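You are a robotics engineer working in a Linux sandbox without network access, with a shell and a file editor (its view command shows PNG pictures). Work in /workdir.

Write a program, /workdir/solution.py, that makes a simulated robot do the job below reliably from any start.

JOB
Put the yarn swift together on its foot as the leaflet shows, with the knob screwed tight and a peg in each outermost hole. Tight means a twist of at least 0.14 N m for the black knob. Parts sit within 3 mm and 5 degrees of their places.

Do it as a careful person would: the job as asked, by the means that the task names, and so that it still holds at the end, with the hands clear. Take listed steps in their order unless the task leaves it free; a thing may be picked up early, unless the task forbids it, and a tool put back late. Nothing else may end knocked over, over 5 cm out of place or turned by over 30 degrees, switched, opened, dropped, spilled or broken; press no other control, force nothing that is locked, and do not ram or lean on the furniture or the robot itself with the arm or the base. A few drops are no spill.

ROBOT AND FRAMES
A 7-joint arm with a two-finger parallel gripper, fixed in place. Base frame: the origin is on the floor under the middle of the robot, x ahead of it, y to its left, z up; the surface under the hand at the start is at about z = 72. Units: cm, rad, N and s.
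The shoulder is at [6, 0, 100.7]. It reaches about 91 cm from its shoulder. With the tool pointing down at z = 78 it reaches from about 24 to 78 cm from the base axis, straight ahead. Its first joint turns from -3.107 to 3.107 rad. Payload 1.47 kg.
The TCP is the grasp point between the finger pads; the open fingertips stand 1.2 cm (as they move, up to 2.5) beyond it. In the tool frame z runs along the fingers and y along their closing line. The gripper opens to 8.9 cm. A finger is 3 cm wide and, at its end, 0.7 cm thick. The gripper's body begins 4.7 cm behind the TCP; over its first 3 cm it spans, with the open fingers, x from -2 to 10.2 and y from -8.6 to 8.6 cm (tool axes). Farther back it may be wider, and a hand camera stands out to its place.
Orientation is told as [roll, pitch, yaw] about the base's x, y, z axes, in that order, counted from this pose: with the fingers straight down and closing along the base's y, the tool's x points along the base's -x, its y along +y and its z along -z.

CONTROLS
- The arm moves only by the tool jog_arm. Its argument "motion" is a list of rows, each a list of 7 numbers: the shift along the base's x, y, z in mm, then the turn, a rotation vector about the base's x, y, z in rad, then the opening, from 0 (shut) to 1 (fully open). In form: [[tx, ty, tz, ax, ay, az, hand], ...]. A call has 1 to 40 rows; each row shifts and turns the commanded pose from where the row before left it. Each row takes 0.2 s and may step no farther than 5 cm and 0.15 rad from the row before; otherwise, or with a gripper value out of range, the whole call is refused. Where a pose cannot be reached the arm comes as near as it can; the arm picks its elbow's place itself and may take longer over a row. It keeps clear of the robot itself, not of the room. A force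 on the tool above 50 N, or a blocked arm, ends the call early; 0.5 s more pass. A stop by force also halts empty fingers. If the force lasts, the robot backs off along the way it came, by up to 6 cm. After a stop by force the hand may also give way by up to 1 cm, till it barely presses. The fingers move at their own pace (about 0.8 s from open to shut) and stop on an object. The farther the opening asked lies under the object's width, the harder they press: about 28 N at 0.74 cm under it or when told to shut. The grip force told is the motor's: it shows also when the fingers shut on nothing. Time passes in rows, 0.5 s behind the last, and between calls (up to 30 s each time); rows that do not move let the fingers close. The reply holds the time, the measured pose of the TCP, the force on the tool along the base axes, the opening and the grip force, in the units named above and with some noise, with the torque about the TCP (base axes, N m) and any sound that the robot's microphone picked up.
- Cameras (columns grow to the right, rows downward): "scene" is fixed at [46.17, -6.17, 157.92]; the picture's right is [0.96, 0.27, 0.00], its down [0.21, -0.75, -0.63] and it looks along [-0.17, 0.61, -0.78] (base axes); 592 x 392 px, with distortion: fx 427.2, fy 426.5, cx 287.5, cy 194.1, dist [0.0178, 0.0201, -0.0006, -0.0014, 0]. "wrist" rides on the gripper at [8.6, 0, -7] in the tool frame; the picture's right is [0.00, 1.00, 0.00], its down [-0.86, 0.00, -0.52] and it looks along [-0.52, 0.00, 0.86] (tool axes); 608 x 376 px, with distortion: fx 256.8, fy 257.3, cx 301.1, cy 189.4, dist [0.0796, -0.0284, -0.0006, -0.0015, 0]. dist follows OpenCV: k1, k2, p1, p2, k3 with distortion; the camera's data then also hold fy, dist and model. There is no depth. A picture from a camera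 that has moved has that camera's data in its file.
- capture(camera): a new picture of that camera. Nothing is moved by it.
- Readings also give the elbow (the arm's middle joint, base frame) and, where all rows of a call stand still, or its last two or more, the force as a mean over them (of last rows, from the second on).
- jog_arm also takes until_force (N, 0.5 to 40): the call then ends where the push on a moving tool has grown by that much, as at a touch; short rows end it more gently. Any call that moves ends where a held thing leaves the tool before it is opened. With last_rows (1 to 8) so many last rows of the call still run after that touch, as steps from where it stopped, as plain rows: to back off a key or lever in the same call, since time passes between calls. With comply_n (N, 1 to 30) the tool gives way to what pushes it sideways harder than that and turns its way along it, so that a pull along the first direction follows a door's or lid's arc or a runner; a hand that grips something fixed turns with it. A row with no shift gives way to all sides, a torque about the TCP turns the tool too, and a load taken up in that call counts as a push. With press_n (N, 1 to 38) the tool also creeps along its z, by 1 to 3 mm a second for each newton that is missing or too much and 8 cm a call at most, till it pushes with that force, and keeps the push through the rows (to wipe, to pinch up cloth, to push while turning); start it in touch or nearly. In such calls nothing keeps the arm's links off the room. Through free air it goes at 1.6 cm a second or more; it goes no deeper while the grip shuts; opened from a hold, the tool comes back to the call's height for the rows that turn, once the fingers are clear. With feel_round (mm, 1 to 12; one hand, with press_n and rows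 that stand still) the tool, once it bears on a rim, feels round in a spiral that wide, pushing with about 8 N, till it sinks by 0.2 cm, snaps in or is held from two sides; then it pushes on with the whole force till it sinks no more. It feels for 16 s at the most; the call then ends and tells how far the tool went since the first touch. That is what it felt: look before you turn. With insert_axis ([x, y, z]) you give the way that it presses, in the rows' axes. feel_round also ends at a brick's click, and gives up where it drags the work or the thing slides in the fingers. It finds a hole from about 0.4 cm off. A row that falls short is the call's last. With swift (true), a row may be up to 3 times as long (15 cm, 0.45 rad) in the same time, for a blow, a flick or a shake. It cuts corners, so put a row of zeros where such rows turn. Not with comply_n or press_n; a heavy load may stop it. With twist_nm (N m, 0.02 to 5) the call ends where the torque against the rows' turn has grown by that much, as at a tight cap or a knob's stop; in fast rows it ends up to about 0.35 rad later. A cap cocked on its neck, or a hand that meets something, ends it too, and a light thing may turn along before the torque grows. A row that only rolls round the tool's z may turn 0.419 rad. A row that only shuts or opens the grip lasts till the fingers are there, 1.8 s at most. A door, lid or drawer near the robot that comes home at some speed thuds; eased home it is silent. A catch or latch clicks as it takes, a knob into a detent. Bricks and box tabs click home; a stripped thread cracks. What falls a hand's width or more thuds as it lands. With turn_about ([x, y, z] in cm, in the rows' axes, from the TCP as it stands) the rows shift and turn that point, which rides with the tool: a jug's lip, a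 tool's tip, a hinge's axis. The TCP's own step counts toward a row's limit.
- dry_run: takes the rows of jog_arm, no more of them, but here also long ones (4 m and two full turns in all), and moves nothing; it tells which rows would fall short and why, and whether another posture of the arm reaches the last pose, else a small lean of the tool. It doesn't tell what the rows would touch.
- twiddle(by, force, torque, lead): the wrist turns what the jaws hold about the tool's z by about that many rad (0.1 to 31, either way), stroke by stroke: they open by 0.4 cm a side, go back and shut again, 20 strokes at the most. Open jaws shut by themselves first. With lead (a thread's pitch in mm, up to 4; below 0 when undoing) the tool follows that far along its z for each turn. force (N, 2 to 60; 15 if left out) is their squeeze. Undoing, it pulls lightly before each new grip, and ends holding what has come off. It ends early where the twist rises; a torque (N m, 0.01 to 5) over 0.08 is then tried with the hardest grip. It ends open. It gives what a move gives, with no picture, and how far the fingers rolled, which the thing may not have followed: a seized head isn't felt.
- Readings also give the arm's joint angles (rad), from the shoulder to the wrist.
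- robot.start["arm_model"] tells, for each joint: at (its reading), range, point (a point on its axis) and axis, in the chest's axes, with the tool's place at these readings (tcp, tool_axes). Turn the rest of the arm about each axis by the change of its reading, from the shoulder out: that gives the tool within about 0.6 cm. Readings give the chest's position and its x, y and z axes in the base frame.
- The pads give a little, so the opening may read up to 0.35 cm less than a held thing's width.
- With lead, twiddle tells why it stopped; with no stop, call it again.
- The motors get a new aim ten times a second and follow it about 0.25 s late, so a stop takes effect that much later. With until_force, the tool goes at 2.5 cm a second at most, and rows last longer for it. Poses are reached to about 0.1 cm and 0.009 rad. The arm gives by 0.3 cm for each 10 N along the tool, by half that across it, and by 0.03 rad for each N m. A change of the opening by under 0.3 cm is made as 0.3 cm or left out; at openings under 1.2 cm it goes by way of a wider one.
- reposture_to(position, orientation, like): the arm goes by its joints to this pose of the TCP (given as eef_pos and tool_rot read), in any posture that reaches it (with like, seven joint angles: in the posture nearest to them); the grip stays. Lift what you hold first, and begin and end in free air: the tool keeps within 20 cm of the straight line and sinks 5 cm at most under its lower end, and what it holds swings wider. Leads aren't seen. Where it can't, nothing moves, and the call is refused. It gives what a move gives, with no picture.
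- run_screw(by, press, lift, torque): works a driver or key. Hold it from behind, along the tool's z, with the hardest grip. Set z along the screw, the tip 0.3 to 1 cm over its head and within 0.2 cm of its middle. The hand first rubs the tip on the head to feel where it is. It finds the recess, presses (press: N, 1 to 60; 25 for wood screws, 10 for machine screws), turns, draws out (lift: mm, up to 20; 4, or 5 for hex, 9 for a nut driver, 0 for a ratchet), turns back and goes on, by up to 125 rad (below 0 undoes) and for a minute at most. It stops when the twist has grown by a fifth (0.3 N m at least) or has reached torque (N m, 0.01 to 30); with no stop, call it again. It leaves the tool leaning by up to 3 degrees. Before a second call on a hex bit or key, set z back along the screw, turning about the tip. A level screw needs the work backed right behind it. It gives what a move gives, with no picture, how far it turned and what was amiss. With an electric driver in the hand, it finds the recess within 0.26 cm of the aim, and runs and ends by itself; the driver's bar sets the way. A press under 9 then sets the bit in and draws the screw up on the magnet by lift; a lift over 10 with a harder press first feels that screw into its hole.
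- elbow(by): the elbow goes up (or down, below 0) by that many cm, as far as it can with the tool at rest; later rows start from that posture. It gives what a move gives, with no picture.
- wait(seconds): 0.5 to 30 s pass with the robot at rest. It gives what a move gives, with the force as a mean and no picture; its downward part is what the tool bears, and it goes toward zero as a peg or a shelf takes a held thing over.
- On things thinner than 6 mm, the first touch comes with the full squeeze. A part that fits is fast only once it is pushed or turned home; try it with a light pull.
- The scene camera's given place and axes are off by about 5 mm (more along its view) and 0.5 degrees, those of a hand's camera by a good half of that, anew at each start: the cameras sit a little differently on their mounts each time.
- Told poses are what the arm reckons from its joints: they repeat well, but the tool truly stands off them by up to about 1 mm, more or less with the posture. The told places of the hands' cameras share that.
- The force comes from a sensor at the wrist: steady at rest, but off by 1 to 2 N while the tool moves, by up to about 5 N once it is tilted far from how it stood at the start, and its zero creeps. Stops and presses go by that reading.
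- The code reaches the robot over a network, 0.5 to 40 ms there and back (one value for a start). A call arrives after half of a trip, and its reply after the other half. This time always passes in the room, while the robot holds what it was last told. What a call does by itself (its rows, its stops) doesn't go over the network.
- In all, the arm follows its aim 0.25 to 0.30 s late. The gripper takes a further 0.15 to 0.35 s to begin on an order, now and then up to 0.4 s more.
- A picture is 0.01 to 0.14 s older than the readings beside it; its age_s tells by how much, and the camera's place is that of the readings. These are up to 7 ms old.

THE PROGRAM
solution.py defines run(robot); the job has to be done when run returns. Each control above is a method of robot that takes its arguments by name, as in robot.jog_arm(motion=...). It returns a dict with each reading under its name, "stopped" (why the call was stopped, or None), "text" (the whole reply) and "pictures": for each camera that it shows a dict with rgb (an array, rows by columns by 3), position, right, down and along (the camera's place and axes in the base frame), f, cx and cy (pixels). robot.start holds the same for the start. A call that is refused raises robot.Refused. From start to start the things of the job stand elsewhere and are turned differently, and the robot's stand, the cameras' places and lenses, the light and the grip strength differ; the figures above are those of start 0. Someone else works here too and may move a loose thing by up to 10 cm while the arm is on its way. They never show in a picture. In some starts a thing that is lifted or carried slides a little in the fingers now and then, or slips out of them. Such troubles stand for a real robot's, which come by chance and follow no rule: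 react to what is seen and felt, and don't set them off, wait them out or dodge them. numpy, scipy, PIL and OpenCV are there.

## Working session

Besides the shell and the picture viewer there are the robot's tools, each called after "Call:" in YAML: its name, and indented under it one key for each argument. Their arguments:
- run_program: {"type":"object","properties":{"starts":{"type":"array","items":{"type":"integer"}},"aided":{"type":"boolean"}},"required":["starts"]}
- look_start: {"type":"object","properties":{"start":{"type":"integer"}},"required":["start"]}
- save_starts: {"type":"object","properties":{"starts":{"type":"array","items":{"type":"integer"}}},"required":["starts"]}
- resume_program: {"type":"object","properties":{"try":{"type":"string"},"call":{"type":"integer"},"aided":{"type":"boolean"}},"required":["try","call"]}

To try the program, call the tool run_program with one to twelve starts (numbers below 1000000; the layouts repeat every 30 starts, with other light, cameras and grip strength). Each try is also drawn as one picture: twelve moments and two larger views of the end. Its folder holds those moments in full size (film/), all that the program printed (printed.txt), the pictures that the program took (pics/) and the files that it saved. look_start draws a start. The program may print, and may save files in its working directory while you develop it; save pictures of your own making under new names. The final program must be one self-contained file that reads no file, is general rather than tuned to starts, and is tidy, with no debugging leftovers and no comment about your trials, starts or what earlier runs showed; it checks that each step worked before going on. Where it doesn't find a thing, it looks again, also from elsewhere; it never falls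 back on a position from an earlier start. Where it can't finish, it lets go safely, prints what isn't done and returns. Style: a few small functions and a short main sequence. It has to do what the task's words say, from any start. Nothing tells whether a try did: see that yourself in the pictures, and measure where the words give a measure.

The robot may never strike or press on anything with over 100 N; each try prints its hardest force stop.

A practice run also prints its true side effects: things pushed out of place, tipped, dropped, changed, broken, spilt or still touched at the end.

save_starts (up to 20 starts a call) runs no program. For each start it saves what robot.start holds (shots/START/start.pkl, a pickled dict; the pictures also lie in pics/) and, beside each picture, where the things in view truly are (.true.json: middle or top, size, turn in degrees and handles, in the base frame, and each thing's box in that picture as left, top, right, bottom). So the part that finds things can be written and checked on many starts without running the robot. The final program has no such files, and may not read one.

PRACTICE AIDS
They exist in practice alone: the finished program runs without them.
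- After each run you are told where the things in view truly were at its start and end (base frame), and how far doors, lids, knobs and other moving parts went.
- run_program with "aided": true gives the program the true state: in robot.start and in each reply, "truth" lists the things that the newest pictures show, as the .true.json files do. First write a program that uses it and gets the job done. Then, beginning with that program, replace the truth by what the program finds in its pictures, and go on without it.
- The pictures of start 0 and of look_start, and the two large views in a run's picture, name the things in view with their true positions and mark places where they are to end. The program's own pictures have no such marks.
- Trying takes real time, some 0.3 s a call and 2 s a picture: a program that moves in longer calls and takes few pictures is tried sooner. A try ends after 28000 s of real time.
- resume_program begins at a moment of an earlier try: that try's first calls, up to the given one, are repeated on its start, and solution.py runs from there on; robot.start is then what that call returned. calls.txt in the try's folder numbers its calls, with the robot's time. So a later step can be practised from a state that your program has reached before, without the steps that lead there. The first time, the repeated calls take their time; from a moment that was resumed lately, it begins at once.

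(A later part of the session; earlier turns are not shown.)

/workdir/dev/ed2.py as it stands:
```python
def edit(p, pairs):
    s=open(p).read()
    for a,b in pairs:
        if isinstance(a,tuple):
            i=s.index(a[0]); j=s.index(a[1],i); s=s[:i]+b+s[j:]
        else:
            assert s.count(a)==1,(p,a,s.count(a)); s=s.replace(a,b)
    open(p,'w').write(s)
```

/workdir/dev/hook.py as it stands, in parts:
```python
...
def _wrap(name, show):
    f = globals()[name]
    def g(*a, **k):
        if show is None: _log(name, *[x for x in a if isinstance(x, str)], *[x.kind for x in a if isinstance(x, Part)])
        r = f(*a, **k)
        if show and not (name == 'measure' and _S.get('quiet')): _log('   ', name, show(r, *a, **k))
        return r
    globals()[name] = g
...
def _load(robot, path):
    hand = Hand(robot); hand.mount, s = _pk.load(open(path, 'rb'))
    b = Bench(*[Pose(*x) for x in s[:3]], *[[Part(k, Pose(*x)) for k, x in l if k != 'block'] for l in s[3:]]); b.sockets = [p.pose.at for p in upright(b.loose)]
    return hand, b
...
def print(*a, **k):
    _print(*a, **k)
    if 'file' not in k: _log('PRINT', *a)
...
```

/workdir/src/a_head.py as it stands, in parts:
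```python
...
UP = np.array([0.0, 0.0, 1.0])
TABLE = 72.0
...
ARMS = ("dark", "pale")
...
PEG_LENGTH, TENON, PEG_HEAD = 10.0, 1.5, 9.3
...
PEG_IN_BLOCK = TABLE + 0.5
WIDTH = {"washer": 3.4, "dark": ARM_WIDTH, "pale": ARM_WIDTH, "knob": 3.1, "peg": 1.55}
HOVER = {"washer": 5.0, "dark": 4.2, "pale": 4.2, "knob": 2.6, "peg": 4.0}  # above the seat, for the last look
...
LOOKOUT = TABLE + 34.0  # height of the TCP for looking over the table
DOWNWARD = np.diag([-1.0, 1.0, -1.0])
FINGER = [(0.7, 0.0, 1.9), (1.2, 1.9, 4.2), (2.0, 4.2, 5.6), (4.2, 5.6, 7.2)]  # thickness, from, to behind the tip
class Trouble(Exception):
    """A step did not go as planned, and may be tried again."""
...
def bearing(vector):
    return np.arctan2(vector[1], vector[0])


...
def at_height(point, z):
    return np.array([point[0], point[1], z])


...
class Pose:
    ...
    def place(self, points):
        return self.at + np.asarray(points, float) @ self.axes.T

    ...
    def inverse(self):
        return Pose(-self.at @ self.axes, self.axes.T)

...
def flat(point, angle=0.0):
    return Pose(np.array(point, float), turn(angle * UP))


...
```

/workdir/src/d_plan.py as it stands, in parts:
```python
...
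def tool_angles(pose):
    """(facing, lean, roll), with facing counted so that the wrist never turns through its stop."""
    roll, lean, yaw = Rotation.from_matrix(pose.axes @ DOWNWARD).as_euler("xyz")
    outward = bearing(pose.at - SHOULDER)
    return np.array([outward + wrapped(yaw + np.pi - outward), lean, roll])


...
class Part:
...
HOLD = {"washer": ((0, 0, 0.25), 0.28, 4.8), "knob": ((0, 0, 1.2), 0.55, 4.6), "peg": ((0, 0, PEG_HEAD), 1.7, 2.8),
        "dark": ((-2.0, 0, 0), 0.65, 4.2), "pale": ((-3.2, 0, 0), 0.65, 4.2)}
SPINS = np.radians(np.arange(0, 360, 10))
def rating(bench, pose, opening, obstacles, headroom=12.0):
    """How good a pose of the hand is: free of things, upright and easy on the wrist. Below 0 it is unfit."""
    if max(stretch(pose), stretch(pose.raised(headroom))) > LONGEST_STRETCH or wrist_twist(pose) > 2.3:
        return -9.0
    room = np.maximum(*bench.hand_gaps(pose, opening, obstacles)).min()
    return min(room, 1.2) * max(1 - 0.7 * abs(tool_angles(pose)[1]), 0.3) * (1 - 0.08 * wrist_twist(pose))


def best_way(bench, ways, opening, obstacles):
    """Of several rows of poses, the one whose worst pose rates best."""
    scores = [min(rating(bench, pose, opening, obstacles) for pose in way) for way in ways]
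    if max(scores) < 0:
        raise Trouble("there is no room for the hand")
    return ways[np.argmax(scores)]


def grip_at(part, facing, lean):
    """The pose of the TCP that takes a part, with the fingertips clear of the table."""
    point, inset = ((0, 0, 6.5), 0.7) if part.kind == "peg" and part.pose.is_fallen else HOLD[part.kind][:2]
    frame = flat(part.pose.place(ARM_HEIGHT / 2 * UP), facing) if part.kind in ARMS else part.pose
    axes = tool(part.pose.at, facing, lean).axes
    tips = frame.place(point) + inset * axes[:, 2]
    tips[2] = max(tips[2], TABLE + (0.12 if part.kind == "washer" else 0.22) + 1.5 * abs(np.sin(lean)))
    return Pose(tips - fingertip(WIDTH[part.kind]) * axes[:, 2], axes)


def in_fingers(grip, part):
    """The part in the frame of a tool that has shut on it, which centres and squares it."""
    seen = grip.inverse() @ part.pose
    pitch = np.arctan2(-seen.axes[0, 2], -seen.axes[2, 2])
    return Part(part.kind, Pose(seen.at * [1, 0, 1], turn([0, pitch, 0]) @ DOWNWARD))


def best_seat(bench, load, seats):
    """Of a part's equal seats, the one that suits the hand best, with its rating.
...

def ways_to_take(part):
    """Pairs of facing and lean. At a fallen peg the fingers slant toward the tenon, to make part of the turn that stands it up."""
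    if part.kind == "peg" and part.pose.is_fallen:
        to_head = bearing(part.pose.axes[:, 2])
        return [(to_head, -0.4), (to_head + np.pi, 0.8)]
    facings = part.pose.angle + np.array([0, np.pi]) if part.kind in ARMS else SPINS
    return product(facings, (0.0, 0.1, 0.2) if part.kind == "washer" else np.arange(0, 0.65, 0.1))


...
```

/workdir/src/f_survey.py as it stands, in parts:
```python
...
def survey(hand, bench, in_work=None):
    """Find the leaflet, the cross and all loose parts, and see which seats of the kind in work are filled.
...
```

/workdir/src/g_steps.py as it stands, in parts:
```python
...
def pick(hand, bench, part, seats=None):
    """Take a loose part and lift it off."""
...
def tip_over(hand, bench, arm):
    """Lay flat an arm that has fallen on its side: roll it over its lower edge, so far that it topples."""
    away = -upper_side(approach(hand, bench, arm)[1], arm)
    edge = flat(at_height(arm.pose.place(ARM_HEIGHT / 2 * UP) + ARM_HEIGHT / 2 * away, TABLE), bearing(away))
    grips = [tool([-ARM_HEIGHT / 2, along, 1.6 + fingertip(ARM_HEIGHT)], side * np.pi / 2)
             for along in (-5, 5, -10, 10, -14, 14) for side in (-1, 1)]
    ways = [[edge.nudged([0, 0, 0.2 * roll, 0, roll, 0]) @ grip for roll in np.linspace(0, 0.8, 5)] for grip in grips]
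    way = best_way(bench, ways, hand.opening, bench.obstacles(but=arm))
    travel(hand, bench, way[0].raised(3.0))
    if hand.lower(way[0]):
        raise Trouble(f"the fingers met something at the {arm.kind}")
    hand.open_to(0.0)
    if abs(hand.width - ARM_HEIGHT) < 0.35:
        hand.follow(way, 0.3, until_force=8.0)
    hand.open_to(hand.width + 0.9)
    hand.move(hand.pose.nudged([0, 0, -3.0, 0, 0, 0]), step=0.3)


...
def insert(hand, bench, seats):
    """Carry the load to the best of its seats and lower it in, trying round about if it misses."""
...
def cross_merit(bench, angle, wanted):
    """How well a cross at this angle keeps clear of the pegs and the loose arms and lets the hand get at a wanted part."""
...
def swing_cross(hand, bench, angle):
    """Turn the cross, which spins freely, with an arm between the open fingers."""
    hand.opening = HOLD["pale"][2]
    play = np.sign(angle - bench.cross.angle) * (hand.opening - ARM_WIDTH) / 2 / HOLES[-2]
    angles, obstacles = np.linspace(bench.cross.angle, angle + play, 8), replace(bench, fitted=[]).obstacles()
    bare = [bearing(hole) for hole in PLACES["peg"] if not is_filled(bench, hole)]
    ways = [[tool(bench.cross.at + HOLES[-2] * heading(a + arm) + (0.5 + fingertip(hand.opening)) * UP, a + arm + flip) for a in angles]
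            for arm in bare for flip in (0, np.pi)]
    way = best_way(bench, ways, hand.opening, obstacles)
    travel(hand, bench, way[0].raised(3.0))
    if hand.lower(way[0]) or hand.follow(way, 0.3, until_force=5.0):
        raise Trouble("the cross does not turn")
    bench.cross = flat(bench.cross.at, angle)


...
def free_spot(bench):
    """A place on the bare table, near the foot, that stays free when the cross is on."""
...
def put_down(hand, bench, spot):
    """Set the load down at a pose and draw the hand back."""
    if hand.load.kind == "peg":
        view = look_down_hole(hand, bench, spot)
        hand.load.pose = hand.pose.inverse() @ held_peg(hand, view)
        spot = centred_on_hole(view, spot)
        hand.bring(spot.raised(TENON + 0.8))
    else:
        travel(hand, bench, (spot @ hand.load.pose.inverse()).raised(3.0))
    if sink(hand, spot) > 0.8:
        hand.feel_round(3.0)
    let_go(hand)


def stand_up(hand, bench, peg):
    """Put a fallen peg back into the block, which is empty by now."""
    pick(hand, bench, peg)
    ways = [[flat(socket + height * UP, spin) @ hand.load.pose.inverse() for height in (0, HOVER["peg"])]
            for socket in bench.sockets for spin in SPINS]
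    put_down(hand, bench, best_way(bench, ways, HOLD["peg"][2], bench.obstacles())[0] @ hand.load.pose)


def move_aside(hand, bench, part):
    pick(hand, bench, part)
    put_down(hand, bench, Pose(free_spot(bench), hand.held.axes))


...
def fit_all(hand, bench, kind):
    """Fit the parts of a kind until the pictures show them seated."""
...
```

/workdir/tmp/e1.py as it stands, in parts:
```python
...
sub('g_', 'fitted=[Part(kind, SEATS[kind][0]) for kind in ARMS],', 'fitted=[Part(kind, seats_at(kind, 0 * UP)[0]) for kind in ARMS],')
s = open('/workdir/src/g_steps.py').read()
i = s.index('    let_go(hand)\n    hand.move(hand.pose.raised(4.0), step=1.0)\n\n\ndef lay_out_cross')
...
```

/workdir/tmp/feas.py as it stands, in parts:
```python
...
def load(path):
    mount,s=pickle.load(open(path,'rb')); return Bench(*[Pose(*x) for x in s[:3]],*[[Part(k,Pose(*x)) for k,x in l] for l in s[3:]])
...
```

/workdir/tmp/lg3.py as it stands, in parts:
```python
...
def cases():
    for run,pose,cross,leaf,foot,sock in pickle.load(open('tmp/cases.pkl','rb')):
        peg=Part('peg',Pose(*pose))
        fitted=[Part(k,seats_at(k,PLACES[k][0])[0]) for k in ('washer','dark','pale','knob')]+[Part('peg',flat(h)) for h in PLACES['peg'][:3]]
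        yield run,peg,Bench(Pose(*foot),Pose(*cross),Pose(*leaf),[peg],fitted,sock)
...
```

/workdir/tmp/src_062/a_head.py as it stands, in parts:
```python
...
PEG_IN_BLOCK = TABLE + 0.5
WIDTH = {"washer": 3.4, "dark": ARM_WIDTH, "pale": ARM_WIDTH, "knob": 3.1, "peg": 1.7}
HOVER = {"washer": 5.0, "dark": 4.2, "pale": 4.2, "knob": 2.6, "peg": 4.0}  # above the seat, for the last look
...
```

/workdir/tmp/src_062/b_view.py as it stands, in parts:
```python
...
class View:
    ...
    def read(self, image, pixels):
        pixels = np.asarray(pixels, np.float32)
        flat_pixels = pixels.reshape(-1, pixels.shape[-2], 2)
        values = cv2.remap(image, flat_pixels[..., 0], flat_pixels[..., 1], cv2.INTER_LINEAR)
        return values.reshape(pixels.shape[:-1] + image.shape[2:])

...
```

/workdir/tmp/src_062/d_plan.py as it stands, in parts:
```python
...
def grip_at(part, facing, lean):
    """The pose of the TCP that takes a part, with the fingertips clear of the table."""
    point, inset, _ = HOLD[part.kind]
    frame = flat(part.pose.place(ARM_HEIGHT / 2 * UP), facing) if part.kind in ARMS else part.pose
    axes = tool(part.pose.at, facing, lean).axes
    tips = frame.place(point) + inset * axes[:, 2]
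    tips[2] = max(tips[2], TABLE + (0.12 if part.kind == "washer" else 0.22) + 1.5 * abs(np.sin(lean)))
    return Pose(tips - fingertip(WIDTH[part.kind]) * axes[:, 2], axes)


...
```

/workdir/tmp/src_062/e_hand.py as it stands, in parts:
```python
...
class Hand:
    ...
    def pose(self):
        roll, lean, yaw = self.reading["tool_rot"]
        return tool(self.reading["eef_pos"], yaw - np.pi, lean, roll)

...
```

```bash
cd /workdir && python - <<'EOF'
import sys; sys.path.insert(0,'dev')
from ed2 import edit
edit('src/a_head.py',[('"knob": 3.1, "peg": 1.55}','"knob": 3.1, "peg": 1.7}')])
edit('src/d_plan.py',[
('''    point, inset = ((0, 0, 6.5), 0.7) if part.kind == "peg" and part.pose.is_fallen else HOLD[part.kind][:2]
''','''    point, inset, _ = HOLD[part.kind]
'''),
('''        return -9.0
    room =''','''        return -9.0
    if pose.axes[2, 2] > -0.3 or pose.place(BODY_CORNER)[2] < TABLE + 2.8:
        return -9.0
    room ='''),
(('def best_way','def grip_at'),'''def best_way(bench, opening, obstacles, *choices):
    """A way is a row of poses, and rates as its worst one. The best way of the first choice that has a fit one."""
    for ways in choices:
        scores = [min(rating(bench, pose, opening, obstacles) for pose in way) for way in ways]
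        if max(scores) > 0:
            return ways[np.argmax(scores)]
    raise Trouble("there is no room for the hand")


''')])
s=open('src/d_plan.py').read(); s=s[:s.index('def ways_to_take')]+'''def slants(peg):
    """Facings and leans at which the fingers slant toward a fallen peg's tenon: part of the turn that stands it up."""
    to_head = bearing(peg.pose.axes[:, 2])
    return [(to_head, -0.4), (to_head + np.pi, 0.6), (to_head + np.pi, 0.8)]


def grips_on(part):
    """The facings and leans at which a part can be taken, in lists of falling preference."""
    leans = (0.0, 0.1, 0.2) if part.kind == "washer" else np.arange(0, 0.65, 0.1)
    if part.kind == "peg" and part.pose.is_fallen:
        return [slants(part), product(bearing(part.pose.axes[:, 2]) + np.array([0, np.pi]), leans)]
    return [product(part.pose.angle + np.array([0, np.pi]) if part.kind in ARMS else SPINS, leans)]


def best_grip(bench, part, seats=None):
    """(rating, facing, lean) of the best grip on a part from which one of the seats is reached."""
    obstacles, feasible = bench.obstacles(but=part), {}
    for grips in grips_on(part):
        rated = [(rating(bench, grip_at(part, *grip), HOLD[part.kind][2], obstacles), *grip) for grip in grips]
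        for score, facing, lean in sorted(rated, reverse=True):
            if seats is not None and lean not in feasible:
                feasible[lean] = best_seat(bench, in_fingers(grip_at(part, facing, lean), part), seats)[0] > 0.2
            if score > 0.05 and feasible.get(lean, True):
                return score, facing, lean
    return -9.0, 0.0, 0.0
'''
open('src/d_plan.py','w').write(s)
edit('src/a_head.py',[('''DOWNWARD = np.diag''','''BODY_CORNER = (10.2, 0.0, -4.7)  # of the gripper, on the camera's side, in the tool frame
DOWNWARD = np.diag''')])
edit('src/g_steps.py',[
('best_way(bench, ways, hand.opening, bench.obstacles(but=arm))','best_way(bench, hand.opening, bench.obstacles(but=arm), ways)'),
('best_way(bench, ways, hand.opening, obstacles)','best_way(bench, hand.opening, obstacles, ways)'),
('''    if hand.load.kind == "peg":
        view = look_down''','''    if hand.load.kind == "peg" and not spot.is_fallen:
        view = look_down'''),
(('def stand_up','def move_aside'),'''def stand_up(hand, bench, peg):
    """Put a fallen peg back into the block, which is empty by now. If the grip is unfit for that, lay it where there is more room."""
    pick(hand, bench, peg)
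    grip, spot = hand.load.pose.inverse(), free_spot(bench)
    standing = [[flat(socket + height * UP, spin) @ grip for height in (0, HOVER["peg"])] for socket in bench.sockets for spin in SPINS]
    as_it_lay = flat(at_height(peg.pose.place(PEG_LENGTH / 2 * UP), TABLE)).inverse() @ hand.taken_from
    laid = [Part("peg", flat(spot, spin) @ as_it_lay) for spin in SPINS]
    lying = [[peg.pose @ grip, grip_at(peg, *slant)] for peg in laid for slant in slants(peg)]
    put_down(hand, bench, best_way(bench, HOLD["peg"][2], bench.obstacles(), standing, lying)[0] @ hand.load.pose)


''')])
EOF
cat > tmp/lg4.py <<'EOF'
import sys; sys.path.insert(0,'tmp')
from lg3 import *
for run,peg,b in cases():
    now=b.cross.angle; t0=time.time()
    angles=[now]+([now+np.radians(d) for d in range(-90,91,5) if abs(d)>=10] if cross_merit(b,now,peg)<0.5 else [])
    a=max(angles,key=lambda a:cross_merit(b,a,peg)-.1*abs(a-now)); b.cross=flat(b.cross.at,a)
    print(run[5:],round(np.degrees(a-now)),np.round(best_grip(b,peg),2),round(cross_merit(b,a,peg),2),round(time.time()-t0,1))
EOF
python tmp/lg4.py; cp runs/062_start156/state_peg.pkl tmp/st.pkl; cat > tmp/x.py <<'EOF'

_wrap('best_way', lambda r, *a: (r[0].at, tool_angles(r[0])))
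def _run(robot):
    hand, bench = _load(robot, '/workdir/tmp/st.pkl')
    survey(hand, bench, 'peg')
    fit_all(hand, bench, 'peg')
EOF
dev/build.sh dev tmp/x.py
```

```text
033_start10 -25 [-9.  0.  0.] -12.78 0.1
033_start2 0 [ 0.85 -0.52  0.3 ] 1.06 0.0
033_start2 0 [ 0.77  0.16 -0.4 ] 1.06 0.0
035_start35 0 [0.87 0.09 0.  ] 0.69 0.0
035_start35 85 [0.79 1.84 0.4 ] 1.06 0.2
035_start39 0 [0.69 1.35 0.6 ] 1.05 0.0
035_start39 -25 [ 0.75  2.93 -0.4 ] 1.02 0.2
035_start39 -25 [1.  2.6 0. ] 1.02 0.4
040_start38 -10 [0.66 0.61 0.6 ] 1.0 0.1
040_start41 15 [0.74 2.71 0.1 ] 1.01 0.4
040_start60 0 [-9.  0.  0.] -12.78 0.2
040_start60 10 [0.75 2.94 0.1 ] 1.05 0.2
040_start60 -10 [ 0.76  2.7  -0.4 ] 1.05 0.2
057_start152 -30 [0.84 4.94 0.  ] 1.07 0.4
062_start156 25 [0.15 2.74 0.6 ] -0.65 0.3
1511 solution.py
```

Call:
resume_program:
  try: "062_start156"
  call: 198
  aided: true

```text
start 156: the program crashed; ended at 1087 s after 183 calls; force stops 0; side effects: none; picture: runs/063_start156/film.png
truly, at the start (base frame, cm): brass washer middle [47.7, 22.3, 73.4], turned -36.0 degrees; dark swift arm middle [25.3, 56.4, 72.9], turned -45.0 degrees; pale swift arm middle [23.8, 64.3, 72.9], turned -42.0 degrees; swift peg middle [59.2, 34.9, 77.5], turned -36.0 degrees; swift peg middle [56.1, 37.1, 77.5], turned -36.0 degrees; swift peg middle [56.9, 31.8, 77.5], turned -36.0 degrees; swift peg middle [53.9, 34.0, 77.5], turned -36.0 degrees; black knob middle [39.5, 31.2, 73.0], turned -159.0 degrees; peg board middle [50.3, 26.0, 73.0], turned -36.0 degrees
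truly, at the end (base frame, cm): dark swift arm middle [37.8, 40.6, 78.6], turned 96.0 degrees; pale swift arm middle [37.8, 40.6, 78.6], turned 8.0 degrees; swift peg middle [31.9, 30.3, 72.9], turned 75.0 degrees; swift peg middle [52.9, 43.5, 72.9], turned 131.0 degrees; swift peg middle [37.2, 33.5, 72.9], turned -113.0 degrees; swift peg middle [28.6, 53.9, 72.9], turned -136.0 degrees; black knob middle [37.8, 40.7, 80.6], turned 177.0 degrees; peg board middle [50.3, 26.0, 73.0], turned -36.0 degrees; leaflet middle [60.3, 56.5, 85.3], turned -42.0 degrees
the peg has slid in the fingers; looking again
no room to take the peg; looking again
no room to take the peg; looking again
no room to take the peg; looking again
no room to take the peg; looking again
no room to take the peg; looking again
no room to take the peg; looking again
no room to take the peg; looking again
no room to take the peg; looking again
no room to take the peg; looking again
no room to take the peg; looking again
no room to take the peg; looking again
no room to take the peg; looking again
no room to take the peg; looking again
no room to take the peg; looking again
no room to take the peg; looking again
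no room to take the peg; looking again
no room to take the peg; looking again
Traceback (most recent call last):
  File "solution.py", line 1501, in run
    try: _run(_Rec(robot))
         ~~~~^^^^^^^^^^^^^
  File "solution.py", line 1511, in _run
    fit_all(hand, bench, 'peg')
    ~~~~~~~^^^^^^^^^^^^^^^^^^^^
  File "solution.py", line 1489, in fit_all
    def fit_all(hand, bench, kind): _pk.dump((hand.mount, _dump(bench)), open(f"state_{kind}.pkl", 'wb')); _log('STATE', kind, _S['n']); _fa(hand, bench, kind)
                                                                                                                                         ~~~^^^^^^^^^^^^^^^^^^^
  File "solution.py", line 1405, in fit_all
    raise Stuck(f"the {kind} does not go into its place")
<run_path>.Stuck: the peg does not go into its place
```

```bash
cd /workdir && ls && ls runs | tail -20 && wc -l src/*.py && cat dev/build.sh
```

```text
__pycache__
data
dev
pics
runs
shots
solution.py
src
start0
tmp
057_start159
057_start160
057_start161
058_start152
059_start152
060_start152
061_start152
062_start156
062_start162
062_start163
062_start164
062_start180
062_start181
062_start182
062_start183
062_start184
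062_start185
062_start187
062_start188
063_start156
  170 src/a_head.py
  290 src/b_view.py
  105 src/c_find.py
  203 src/d_plan.py
  118 src/e_hand.py
  146 src/f_survey.py
  388 src/g_steps.py
 1420 total
#!/bin/bash
cd /workdir; cat src/*.py > solution.py
if [ "$1" != final ]; then cat dev/hook.py $2 >> solution.py; fi
python -m py_compile solution.py && wc -l solution.py
```

```bash
cd /workdir && cat src/g_steps.py
```

```text
# ------------------------------------------------------------------ taking and fitting parts

IN_HAND = {"washer": [0.3, 0.3, 0.3, 0, 0, 0], "knob": [0.3, 0.3, 0.1, 0, 0, 0], "peg": [0.1, 0.05, 0.2, 0.05, 0.05, 0],
           **dict.fromkeys(ARMS, [0.5, 0.05, 0.4, 0, 0.07, 0.005])}
PEG_AS_GRIPPED = [0.08, 0.06, 0.02, 0.03, 0.03, 0]
# Heights above its seat: where a part meets its mate, and under which it has passed every edge.
ENTRY = {"washer": 3.5, "dark": 3.0, "pale": 2.1, "knob": 1.1, "peg": TENON}
CLEAR = {"washer": 0.8, "dark": 0.6, "pale": 0.5}
PEG_STAGES = (0.55, 0.85, 1.3)
# Offsets to try, with x toward the camera.
SEARCH = [np.zeros(3)] * 2 + [radius * heading(a) for radius, count in ((0.08, 2), (0.16, 6), (0.32, 12))
                              for a in np.linspace(0, 2 * np.pi, count, endpoint=False)]


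def approach(hand, bench, part, seats=None):
    """Measure a loose part from both sides and check it from just above. Returns the grip and that last picture."""
    score, facing, lean = best_grip(bench, part, seats)
    if score < 0:
        raise Trouble(f"no room to take the {part.kind}")
    above = grip_at(part, facing, lean).raised(10)
    views = [look_from(hand, bench, above.nudged([0, side, 0, 0, 0, 0])) for side in (-7, 7)]
    part.pose, share = measure_loose(part.kind, part.pose, views, 0.6)
    score, facing, lean = best_grip(bench, part, seats)
    if share < 0.4 or score < 0:
        raise Trouble(f"the {part.kind} is not where it was")
    hand.opening = HOLD[part.kind][2]
    travel(hand, bench, grip_at(part, facing, lean).raised(4.5))
    view = hand.look()
    if measure(part.kind, part.pose, [view], 0.1 * np.array(ON_TABLE[part.kind]), 0.3)[1] < 0.35:
        raise Trouble(f"the {part.kind} has moved")
    return grip_at(part, facing, lean), view


def pick(hand, bench, part, seats=None):
    """Take a loose part and lift it off."""
    if hand.lower(approach(hand, bench, part, seats)[0], force=5.0, step=0.3):
        raise Trouble(f"the fingers met something at the {part.kind}")
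    hand.open_to(0.0)
    if abs(hand.width - WIDTH[part.kind]) > 0.35:
        hand.open_to(HOLD[part.kind][2])
        raise Trouble(f"the fingers missed the {part.kind}")
    bench.loose.remove(part)
    hand.load = in_fingers(hand.pose, part)
    hand.as_gripped, hand.taken_from = hand.load.pose, hand.held
    hand.move(hand.pose.raised(3.0), step=1.0)


def upper_side(view, arm):
    """Where the face that belongs on top points, of an arm on its side. The dark arm's notch is in that face."""
    upper_edge = np.array([[[x, ARM_WIDTH / 2, z] for x in np.arange(-3.0, 3.1, 0.4)] for z in (0.45, 1.35)])
    colours = view.read(view.rgb, view.project(arm.pose.place(upper_edge)))
    wood = np.median(colours[:, [0, 1, 2, -3, -2, -1]], axis=1, keepdims=True)
    cut = np.linalg.norm(colours[:, 6:10] - wood, axis=2).mean(1)
    return arm.pose.axes[:, 2] * (1 if (cut[1] > cut[0]) == (arm.kind == "dark") else -1)


def tip_over(hand, bench, arm):
    """Lay flat an arm that has fallen on its side: roll it over its lower edge, so far that it topples."""
    away = -upper_side(approach(hand, bench, arm)[1], arm)
    edge = flat(at_height(arm.pose.place(ARM_HEIGHT / 2 * UP) + ARM_HEIGHT / 2 * away, TABLE), bearing(away))
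    grips = [tool([-ARM_HEIGHT / 2, along, 1.6 + fingertip(ARM_HEIGHT)], side * np.pi / 2)
             for along in (-5, 5, -10, 10, -14, 14) for side in (-1, 1)]
    ways = [[edge.nudged([0, 0, 0.2 * roll, 0, roll, 0]) @ grip for roll in np.linspace(0, 0.8, 5)] for grip in grips]
    way = best_way(bench, hand.opening, bench.obstacles(but=arm), ways)
    travel(hand, bench, way[0].raised(3.0))
    if hand.lower(way[0]):
        raise Trouble(f"the fingers met something at the {arm.kind}")
    hand.open_to(0.0)
    if abs(hand.width - ARM_HEIGHT) < 0.35:
        hand.follow(way, 0.3, until_force=8.0)
    hand.open_to(hand.width + 0.9)
    hand.move(hand.pose.nudged([0, 0, -3.0, 0, 0, 0]), step=0.3)


def sight_load(hand, view):
    """Measure how the part sits in the fingers, where it may have slid."""
    kind = hand.load.kind
    fits = [measure(kind, guess, [view], IN_HAND[kind], 0.7) for guess in (hand.pose @ hand.as_gripped, hand.held)]
    pose, share = max(fits, key=lambda fit: round(fit[1], 1))
    if share > 0.3:
        hand.load.pose = hand.pose.inverse() @ pose


def held_peg(hand, view):
    """Where the peg in the fingers is. If it does not fit the picture near its grip, it may have slid far up."""
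    gripped, views = hand.pose @ hand.as_gripped, [view.whole()]
    pose, share = measure("peg", gripped, views, IN_HAND["peg"], 0.7)
    far = [measure("peg", gripped.nudged([x, 0, up, 0, 0, 0]), views, IN_HAND["peg"], 0.7)
           for x in (-1, 0, 1) for up in range(1, 6) if share < 0.8]
    return max([(pose, share + 0.15)] + far, key=lambda fit: fit[1])[0]


def sight_seat(hand, bench, seat):
    """Hold the load over its seat and measure both in one picture. Returns the seat's place in the room."""
    travel(hand, bench, (bench.cross @ seat @ hand.load.pose.inverse()).raised(HOVER[hand.load.kind]))
    view = hand.look()
    sight_load(hand, view)
    sight_cross(bench, [view])
    return bench.cross @ seat


def check_peg(hand, view):
    """A peg that has slid in the fingers cannot be aimed, for the camera does not tell how low it hangs."""
    if np.linalg.norm(held_peg(hand, view).at - hand.pose.place(hand.as_gripped.at)) > 0.28:
        raise Trouble("the peg has slid in the fingers")


def look_down_hole(hand, bench, seat):
    """A picture from where the held peg hangs over its seat, but does not cover the hole."""
    hover = (seat @ hand.load.pose.inverse()).raised(HOVER["peg"])
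    travel(hand, bench, Pose(hover.at - 1.2 * heading(tool_angles(hover)[0]), hover.axes))
    return hand.look()


def centred_on_hole(view, seat):
    hole = centre_hole(view, seat.at + TENON * UP, np.eye(3))
    return Pose(hole - TENON * UP, seat.axes) if apart(hole, seat.at) < 0.5 else seat


def sight_hole(hand, bench, seat):
    """As sight_seat, for a peg. The aim is a shade outward, where the arm's yielding helps the peg in."""
    view = look_down_hole(hand, bench, bench.cross @ seat)
    check_peg(hand, view)
    pose, share = measure("peg", hand.pose @ hand.as_gripped, [view.whole()], PEG_AS_GRIPPED, 0.4)
    if share > 0.3:
        seen = hand.pose.inverse() @ pose
        hand.load.pose = Pose(seen.at + (hand.as_gripped.at - seen.at) * [0.5, 0, 0.5], seen.axes)
    sight_cross(bench, [view], near_hub=False)
    hole = centred_on_hole(view, bench.cross @ seat)
    return Pose(hole.at + 0.02 * heading(bearing(hole.at - bench.cross.at)), hole.axes)


def let_go(hand):
    hand.open_to(HOLD[hand.load.kind][2])


def sink(hand, goal):
    """Lower the load until it is at goal or gets no farther. Returns how high above goal it stays."""
    height = hand.held.at[2] - goal.at[2]
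    for _ in range(4):
        before, touched = height, hand.lower(hand.pose.raised(-height), force=3.0)
        height = hand.held.at[2] - goal.at[2]
        if not touched or not 0.15 < height < before - 0.15:
            break
    return height


def slip_on(hand, goal):
    """Slide the washer or an arm down the spindle, which has a step in it."""
    kind = hand.load.kind
    for _ in range(3):
        height = sink(hand, goal)
        if not CLEAR[kind] < height < ENTRY[kind] - 0.5:
            return height < CLEAR[kind]
        hand.feel_round(1.5)
    return False


def set_on_thread(hand, goal):
    """Lower the knob over the spindle's tip. Caught on top of that, it stays 4 mm higher."""
    highest = KNOB_ON_THREAD + 0.2 - goal.at[2]
    if sink(hand, goal) > highest:
        hand.feel_round(3.0)
    return sink(hand, goal) < highest and hand.is_held()


def guide_in(hand, goal, hub):
    """Lower a peg in stages, watching the arm under it. That yields to the least push, and its swing tosses pegs out."""
    arm, level = flat(hub, bearing(goal.at - hub)), hand.look_past_peg()
    check_peg(hand, level)
    for depth in PEG_STAGES:
        hand.lower(hand.pose.raised(CROSS_TOP - depth - hand.held.at[2]), force=2.5, step=0.08)
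        if depth < PEG_STAGES[-1] and sag_between(level, hand.look_past_peg(), arm) > 0.2:
            return False
    return True


def insert(hand, bench, seats):
    """Carry the load to the best of its seats and lower it in, trying round about if it misses."""
    kind, seat = hand.load.kind, best_seat(bench, hand.load, seats)[1]
    for offset in SEARCH[:3] if kind == "knob" else SEARCH:
        goal = (sight_hole if kind == "peg" else sight_seat)(hand, bench, seat)
        goal.at += flat(0 * UP, tool_angles(hand.pose)[0]).place(offset)
        hand.bring(goal.raised(ENTRY[kind] + 0.4))
        lower_in = {"knob": set_on_thread, "peg": partial(guide_in, hub=bench.cross.at)}.get(kind, slip_on)
        if lower_in(hand, goal):
            let_go(hand)
            return
        hand.move(hand.pose.raised(goal.at[2] + ENTRY[kind] + 0.6 - hand.held.at[2]), step=0.1)
    raise Trouble(f"the {kind} does not find its seat")


def tighten(hand, bench):
    """Screw the knob down from straight above until the twist rises."""
    knob = Part("knob", flat(at_height(bench.cross.at, KNOB_ON_THREAD)))
    grip = grip_at(knob, tool_angles(hand.pose)[0], 0.0)
    hand.move(grip, step=0.5)
    hand.move(grip)
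    for _ in range(5):
        hand.order("twiddle", by=15.0, force=15.0, torque=TIGHT, lead=1.25)
        hand.opening = HOLD["knob"][2]
        if hand.width < WIDTH["knob"] - 0.7:
            raise Trouble("the knob is not on the spindle")
        if "torque asked" in (hand.reading["stopped"] or ""):
            return
    raise Stuck("the knob does not come tight")


def is_filled(bench, hole):
    return any(apart(hole, peg.pose.at) < 1 for peg in of_kind(bench.fitted, "peg"))


def next_hole(bench):
    """An empty outermost hole: opposite a lone peg, so that the cross stays level, and the one by the block last."""
    holes = PLACES["peg"]
    last = np.argmin(apart(bench.cross.place(holes), np.mean(bench.sockets, axis=0)))
    filled = [is_filled(bench, hole) for hole in holes]
    empty = [k for k in (last + np.array([1, 3, 2, 0])) % 4 if not filled[k]]
    return holes[max(empty, key=lambda k: filled[(k + 2) % 4])]


def fit(hand, bench, kind):
    """Take a part of a kind and set it in; or else make one ready to be taken."""
    ready = [part for part in of_kind(bench.loose, kind) if not part.pose.is_fallen]
    first = (ready or of_kind(bench.loose, kind))[0]
    if (kind == "knob" or kind == "peg" and not ready) and uncover(hand, bench, first):
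        return
    if not ready:
        return (stand_up if kind == "peg" else tip_over)(hand, bench, first)
    seats = seats_at(kind, next_hole(bench) if kind == "peg" else PLACES[kind][0])
    pick(hand, bench, max(ready, key=lambda part: best_grip(bench, part, seats)[0]), seats)
    insert(hand, bench, seats)
    if kind == "knob":
        tighten(hand, bench)


def cross_merit(bench, angle, wanted):
    """How well a cross at this angle keeps clear of the pegs and the loose arms and lets the hand get at a wanted part."""
    both = [Part(kind, seats_at(kind, 0 * UP)[0]) for kind in ARMS]
    trial = replace(bench, cross=flat(bench.cross.at, angle), fitted=both + of_kind(bench.fitted, "knob", "peg"),
                    loose=of_kind(bench.loose, "peg", "knob"))
    arms = np.vstack([arm.bulk(trial.cross) for arm in both])
    to_pegs = min([gaps(arms, peg.bulk())[0].min() for peg in upright(bench.loose)], default=9.0)
    to_pale = min([gaps(both[0].bulk(trial.cross), arm.bulk())[0].min() for arm in of_kind(bench.loose, "pale")], default=9.0)
    farthest = apart(trial.cross.place(hole_points("cross")), SHOULDER).max()
    to_wanted = min(best_grip(trial, wanted)[0] / 0.7, gaps(arms, wanted.bulk())[0].min() / 2) if wanted else 1.0
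    return min(to_pegs / 3, to_pale / 1.5, to_wanted, 1.0) + 0.01 * to_pegs - 0.02 * (farthest - apart(bench.foot.at, SHOULDER) - 12)


def best_cross(bench, knob):
    return max((cross_merit(bench, angle, knob), angle) for angle in np.radians(np.arange(0, 180, 7.5)))


def swing_cross(hand, bench, angle):
    """Turn the cross, which spins freely, with an arm between the open fingers."""
    hand.opening = HOLD["pale"][2]
    play = np.sign(angle - bench.cross.angle) * (hand.opening - ARM_WIDTH) / 2 / HOLES[-2]
    angles, obstacles = np.linspace(bench.cross.angle, angle + play, 8), replace(bench, fitted=[]).obstacles()
    bare = [bearing(hole) for hole in PLACES["peg"] if not is_filled(bench, hole)]
    ways = [[tool(bench.cross.at + HOLES[-2] * heading(a + arm) + (0.5 + fingertip(hand.opening)) * UP, a + arm + flip) for a in angles]
            for arm in bare for flip in (0, np.pi)]
    way = best_way(bench, hand.opening, obstacles, ways)
    travel(hand, bench, way[0].raised(3.0))
    if hand.lower(way[0]) or hand.follow(way, 0.3, until_force=5.0):
        raise Trouble("the cross does not turn")
    bench.cross = flat(bench.cross.at, angle)


def uncover(hand, bench, part):
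    """Swing the cross if it keeps the hand from a part, but past no standing peg. Returns whether it was swung."""
    now = bench.cross.angle
    angles = [now]
    if cross_merit(bench, now, part) < 0.5:
        for side in (-1, 1):
            angles += takewhile(lambda angle: cross_merit(bench, angle, None) > 0.4, now + side * np.radians(np.arange(10, 91, 5)))
    best = max(angles, key=lambda angle: cross_merit(bench, angle, part) - 0.1 * abs(angle - now))
    if best != now:
        swing_cross(hand, bench, best)
    return best != now


def free_spot(bench):
    """A place on the bare table, near the foot, that stays free when the cross is on."""
    spots = [bench.cross.place(radius * heading(angle)) for radius in (11, 13, 15, 17, 19)
             for angle in np.radians([a + b for a in (45, 135, 225, 315) for b in (-12, 0, 12)])]
    spots = [at_height(spot, TABLE) for spot in spots]
    disc = np.array([radius * heading(angle) for radius in (1.5, 3, 4.5) for angle in SPINS[::3]])

    def merit(spot):
        table, seen = np.sum([view.sample(["table"], spot + disc) for view in bench.views], axis=0)
        room = gaps(Part("knob", flat(spot)).bulk(), bench.obstacles())[0].min()
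        to_leaflet = -bench.leaflet.local(spot)[0]
        return 10 * table.sum() / max(seen.sum(), 1) + 0.3 * min(room, 5, to_leaflet - 6) - 0.02 * apart(spot, SHOULDER)

    return max(spots, key=merit)


def put_down(hand, bench, spot):
    """Set the load down at a pose and draw the hand back."""
    if hand.load.kind == "peg" and not spot.is_fallen:
        view = look_down_hole(hand, bench, spot)
        hand.load.pose = hand.pose.inverse() @ held_peg(hand, view)
        spot = centred_on_hole(view, spot)
        hand.bring(spot.raised(TENON + 0.8))
    else:
        travel(hand, bench, (spot @ hand.load.pose.inverse()).raised(3.0))
    if sink(hand, spot) > 0.8:
        hand.feel_round(3.0)
    let_go(hand)


def stand_up(hand, bench, peg):
    """Put a fallen peg back into the block, which is empty by now. If the grip is unfit for that, lay it where there is more room."""
    pick(hand, bench, peg)
    grip, spot = hand.load.pose.inverse(), free_spot(bench)
    standing = [[flat(socket + height * UP, spin) @ grip for height in (0, HOVER["peg"])] for socket in bench.sockets for spin in SPINS]
    as_it_lay = flat(at_height(peg.pose.place(PEG_LENGTH / 2 * UP), TABLE)).inverse() @ hand.taken_from
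    laid = [Part("peg", flat(spot, spin) @ as_it_lay) for spin in SPINS]
    lying = [[peg.pose @ grip, grip_at(peg, *slant)] for peg in laid for slant in slants(peg)]
    put_down(hand, bench, best_way(bench, HOLD["peg"][2], bench.obstacles(), standing, lying)[0] @ hand.load.pose)


def move_aside(hand, bench, part):
    pick(hand, bench, part)
    put_down(hand, bench, Pose(free_spot(bench), hand.held.axes))


def free_hand(hand, bench):
    """Put back what the hand still holds, or else lower it until it bears on something; then draw the hand up."""
    with suppress(Trouble):
        if hand.load:
            put_down(hand, bench, hand.taken_from)
    with suppress(Trouble):
        if hand.load:
            sink(hand, flat(at_height(hand.held.at, TABLE)))
            let_go(hand)
    hand.follow([hand.pose.raised(4.0)], step=1.0)


def attempt(step, hand, bench, what):
    """Run a step, and leave the hand empty and clear whatever comes of it."""
    try:
        step(hand, bench, what)
    except Trouble as trouble:
        print(f"{trouble}; looking again")
    finally:
        free_hand(hand, bench)


def lay_out_cross(hand, bench):
    """Choose how the cross is to stand; move the knob aside if it would be in the way."""
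    best_merit, best_angle = best_cross(bench, None)
    for _ in range(3):
        knob = of_kind(bench.loose, "knob")[0]
        merit, angle = best_cross(bench, knob)
        if merit > min(0.8, best_merit - 0.1):
            break
        bench.cross = flat(bench.cross.at, best_angle)
        attempt(move_aside, hand, bench, knob)
        survey(hand, bench)
    bench.cross = flat(bench.cross.at, angle)


def fit_all(hand, bench, kind):
    """Fit the parts of a kind until the pictures show them seated."""
    for _ in range(4 * KIT[kind] + 4):
        attempt(fit, hand, bench, kind)
        survey(hand, bench, kind)
        if len(of_kind(bench.fitted, kind)) == KIT[kind]:
            return
    raise Stuck(f"the {kind} does not go into its place")


def run(robot):
    hand, to_fit = Hand(robot), list(KIT)
    try:
        bench = get_bearings(hand)
        survey(hand, bench)
        for kind in KIT:
            if kind == "dark":
                lay_out_cross(hand, bench)
            fit_all(hand, bench, kind)
            to_fit.remove(kind)
        print("The swift is put together.")
    except (Stuck, Trouble) as cause:
        print(f"Not done: {', '.join(to_fit)} ({cause})")
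```

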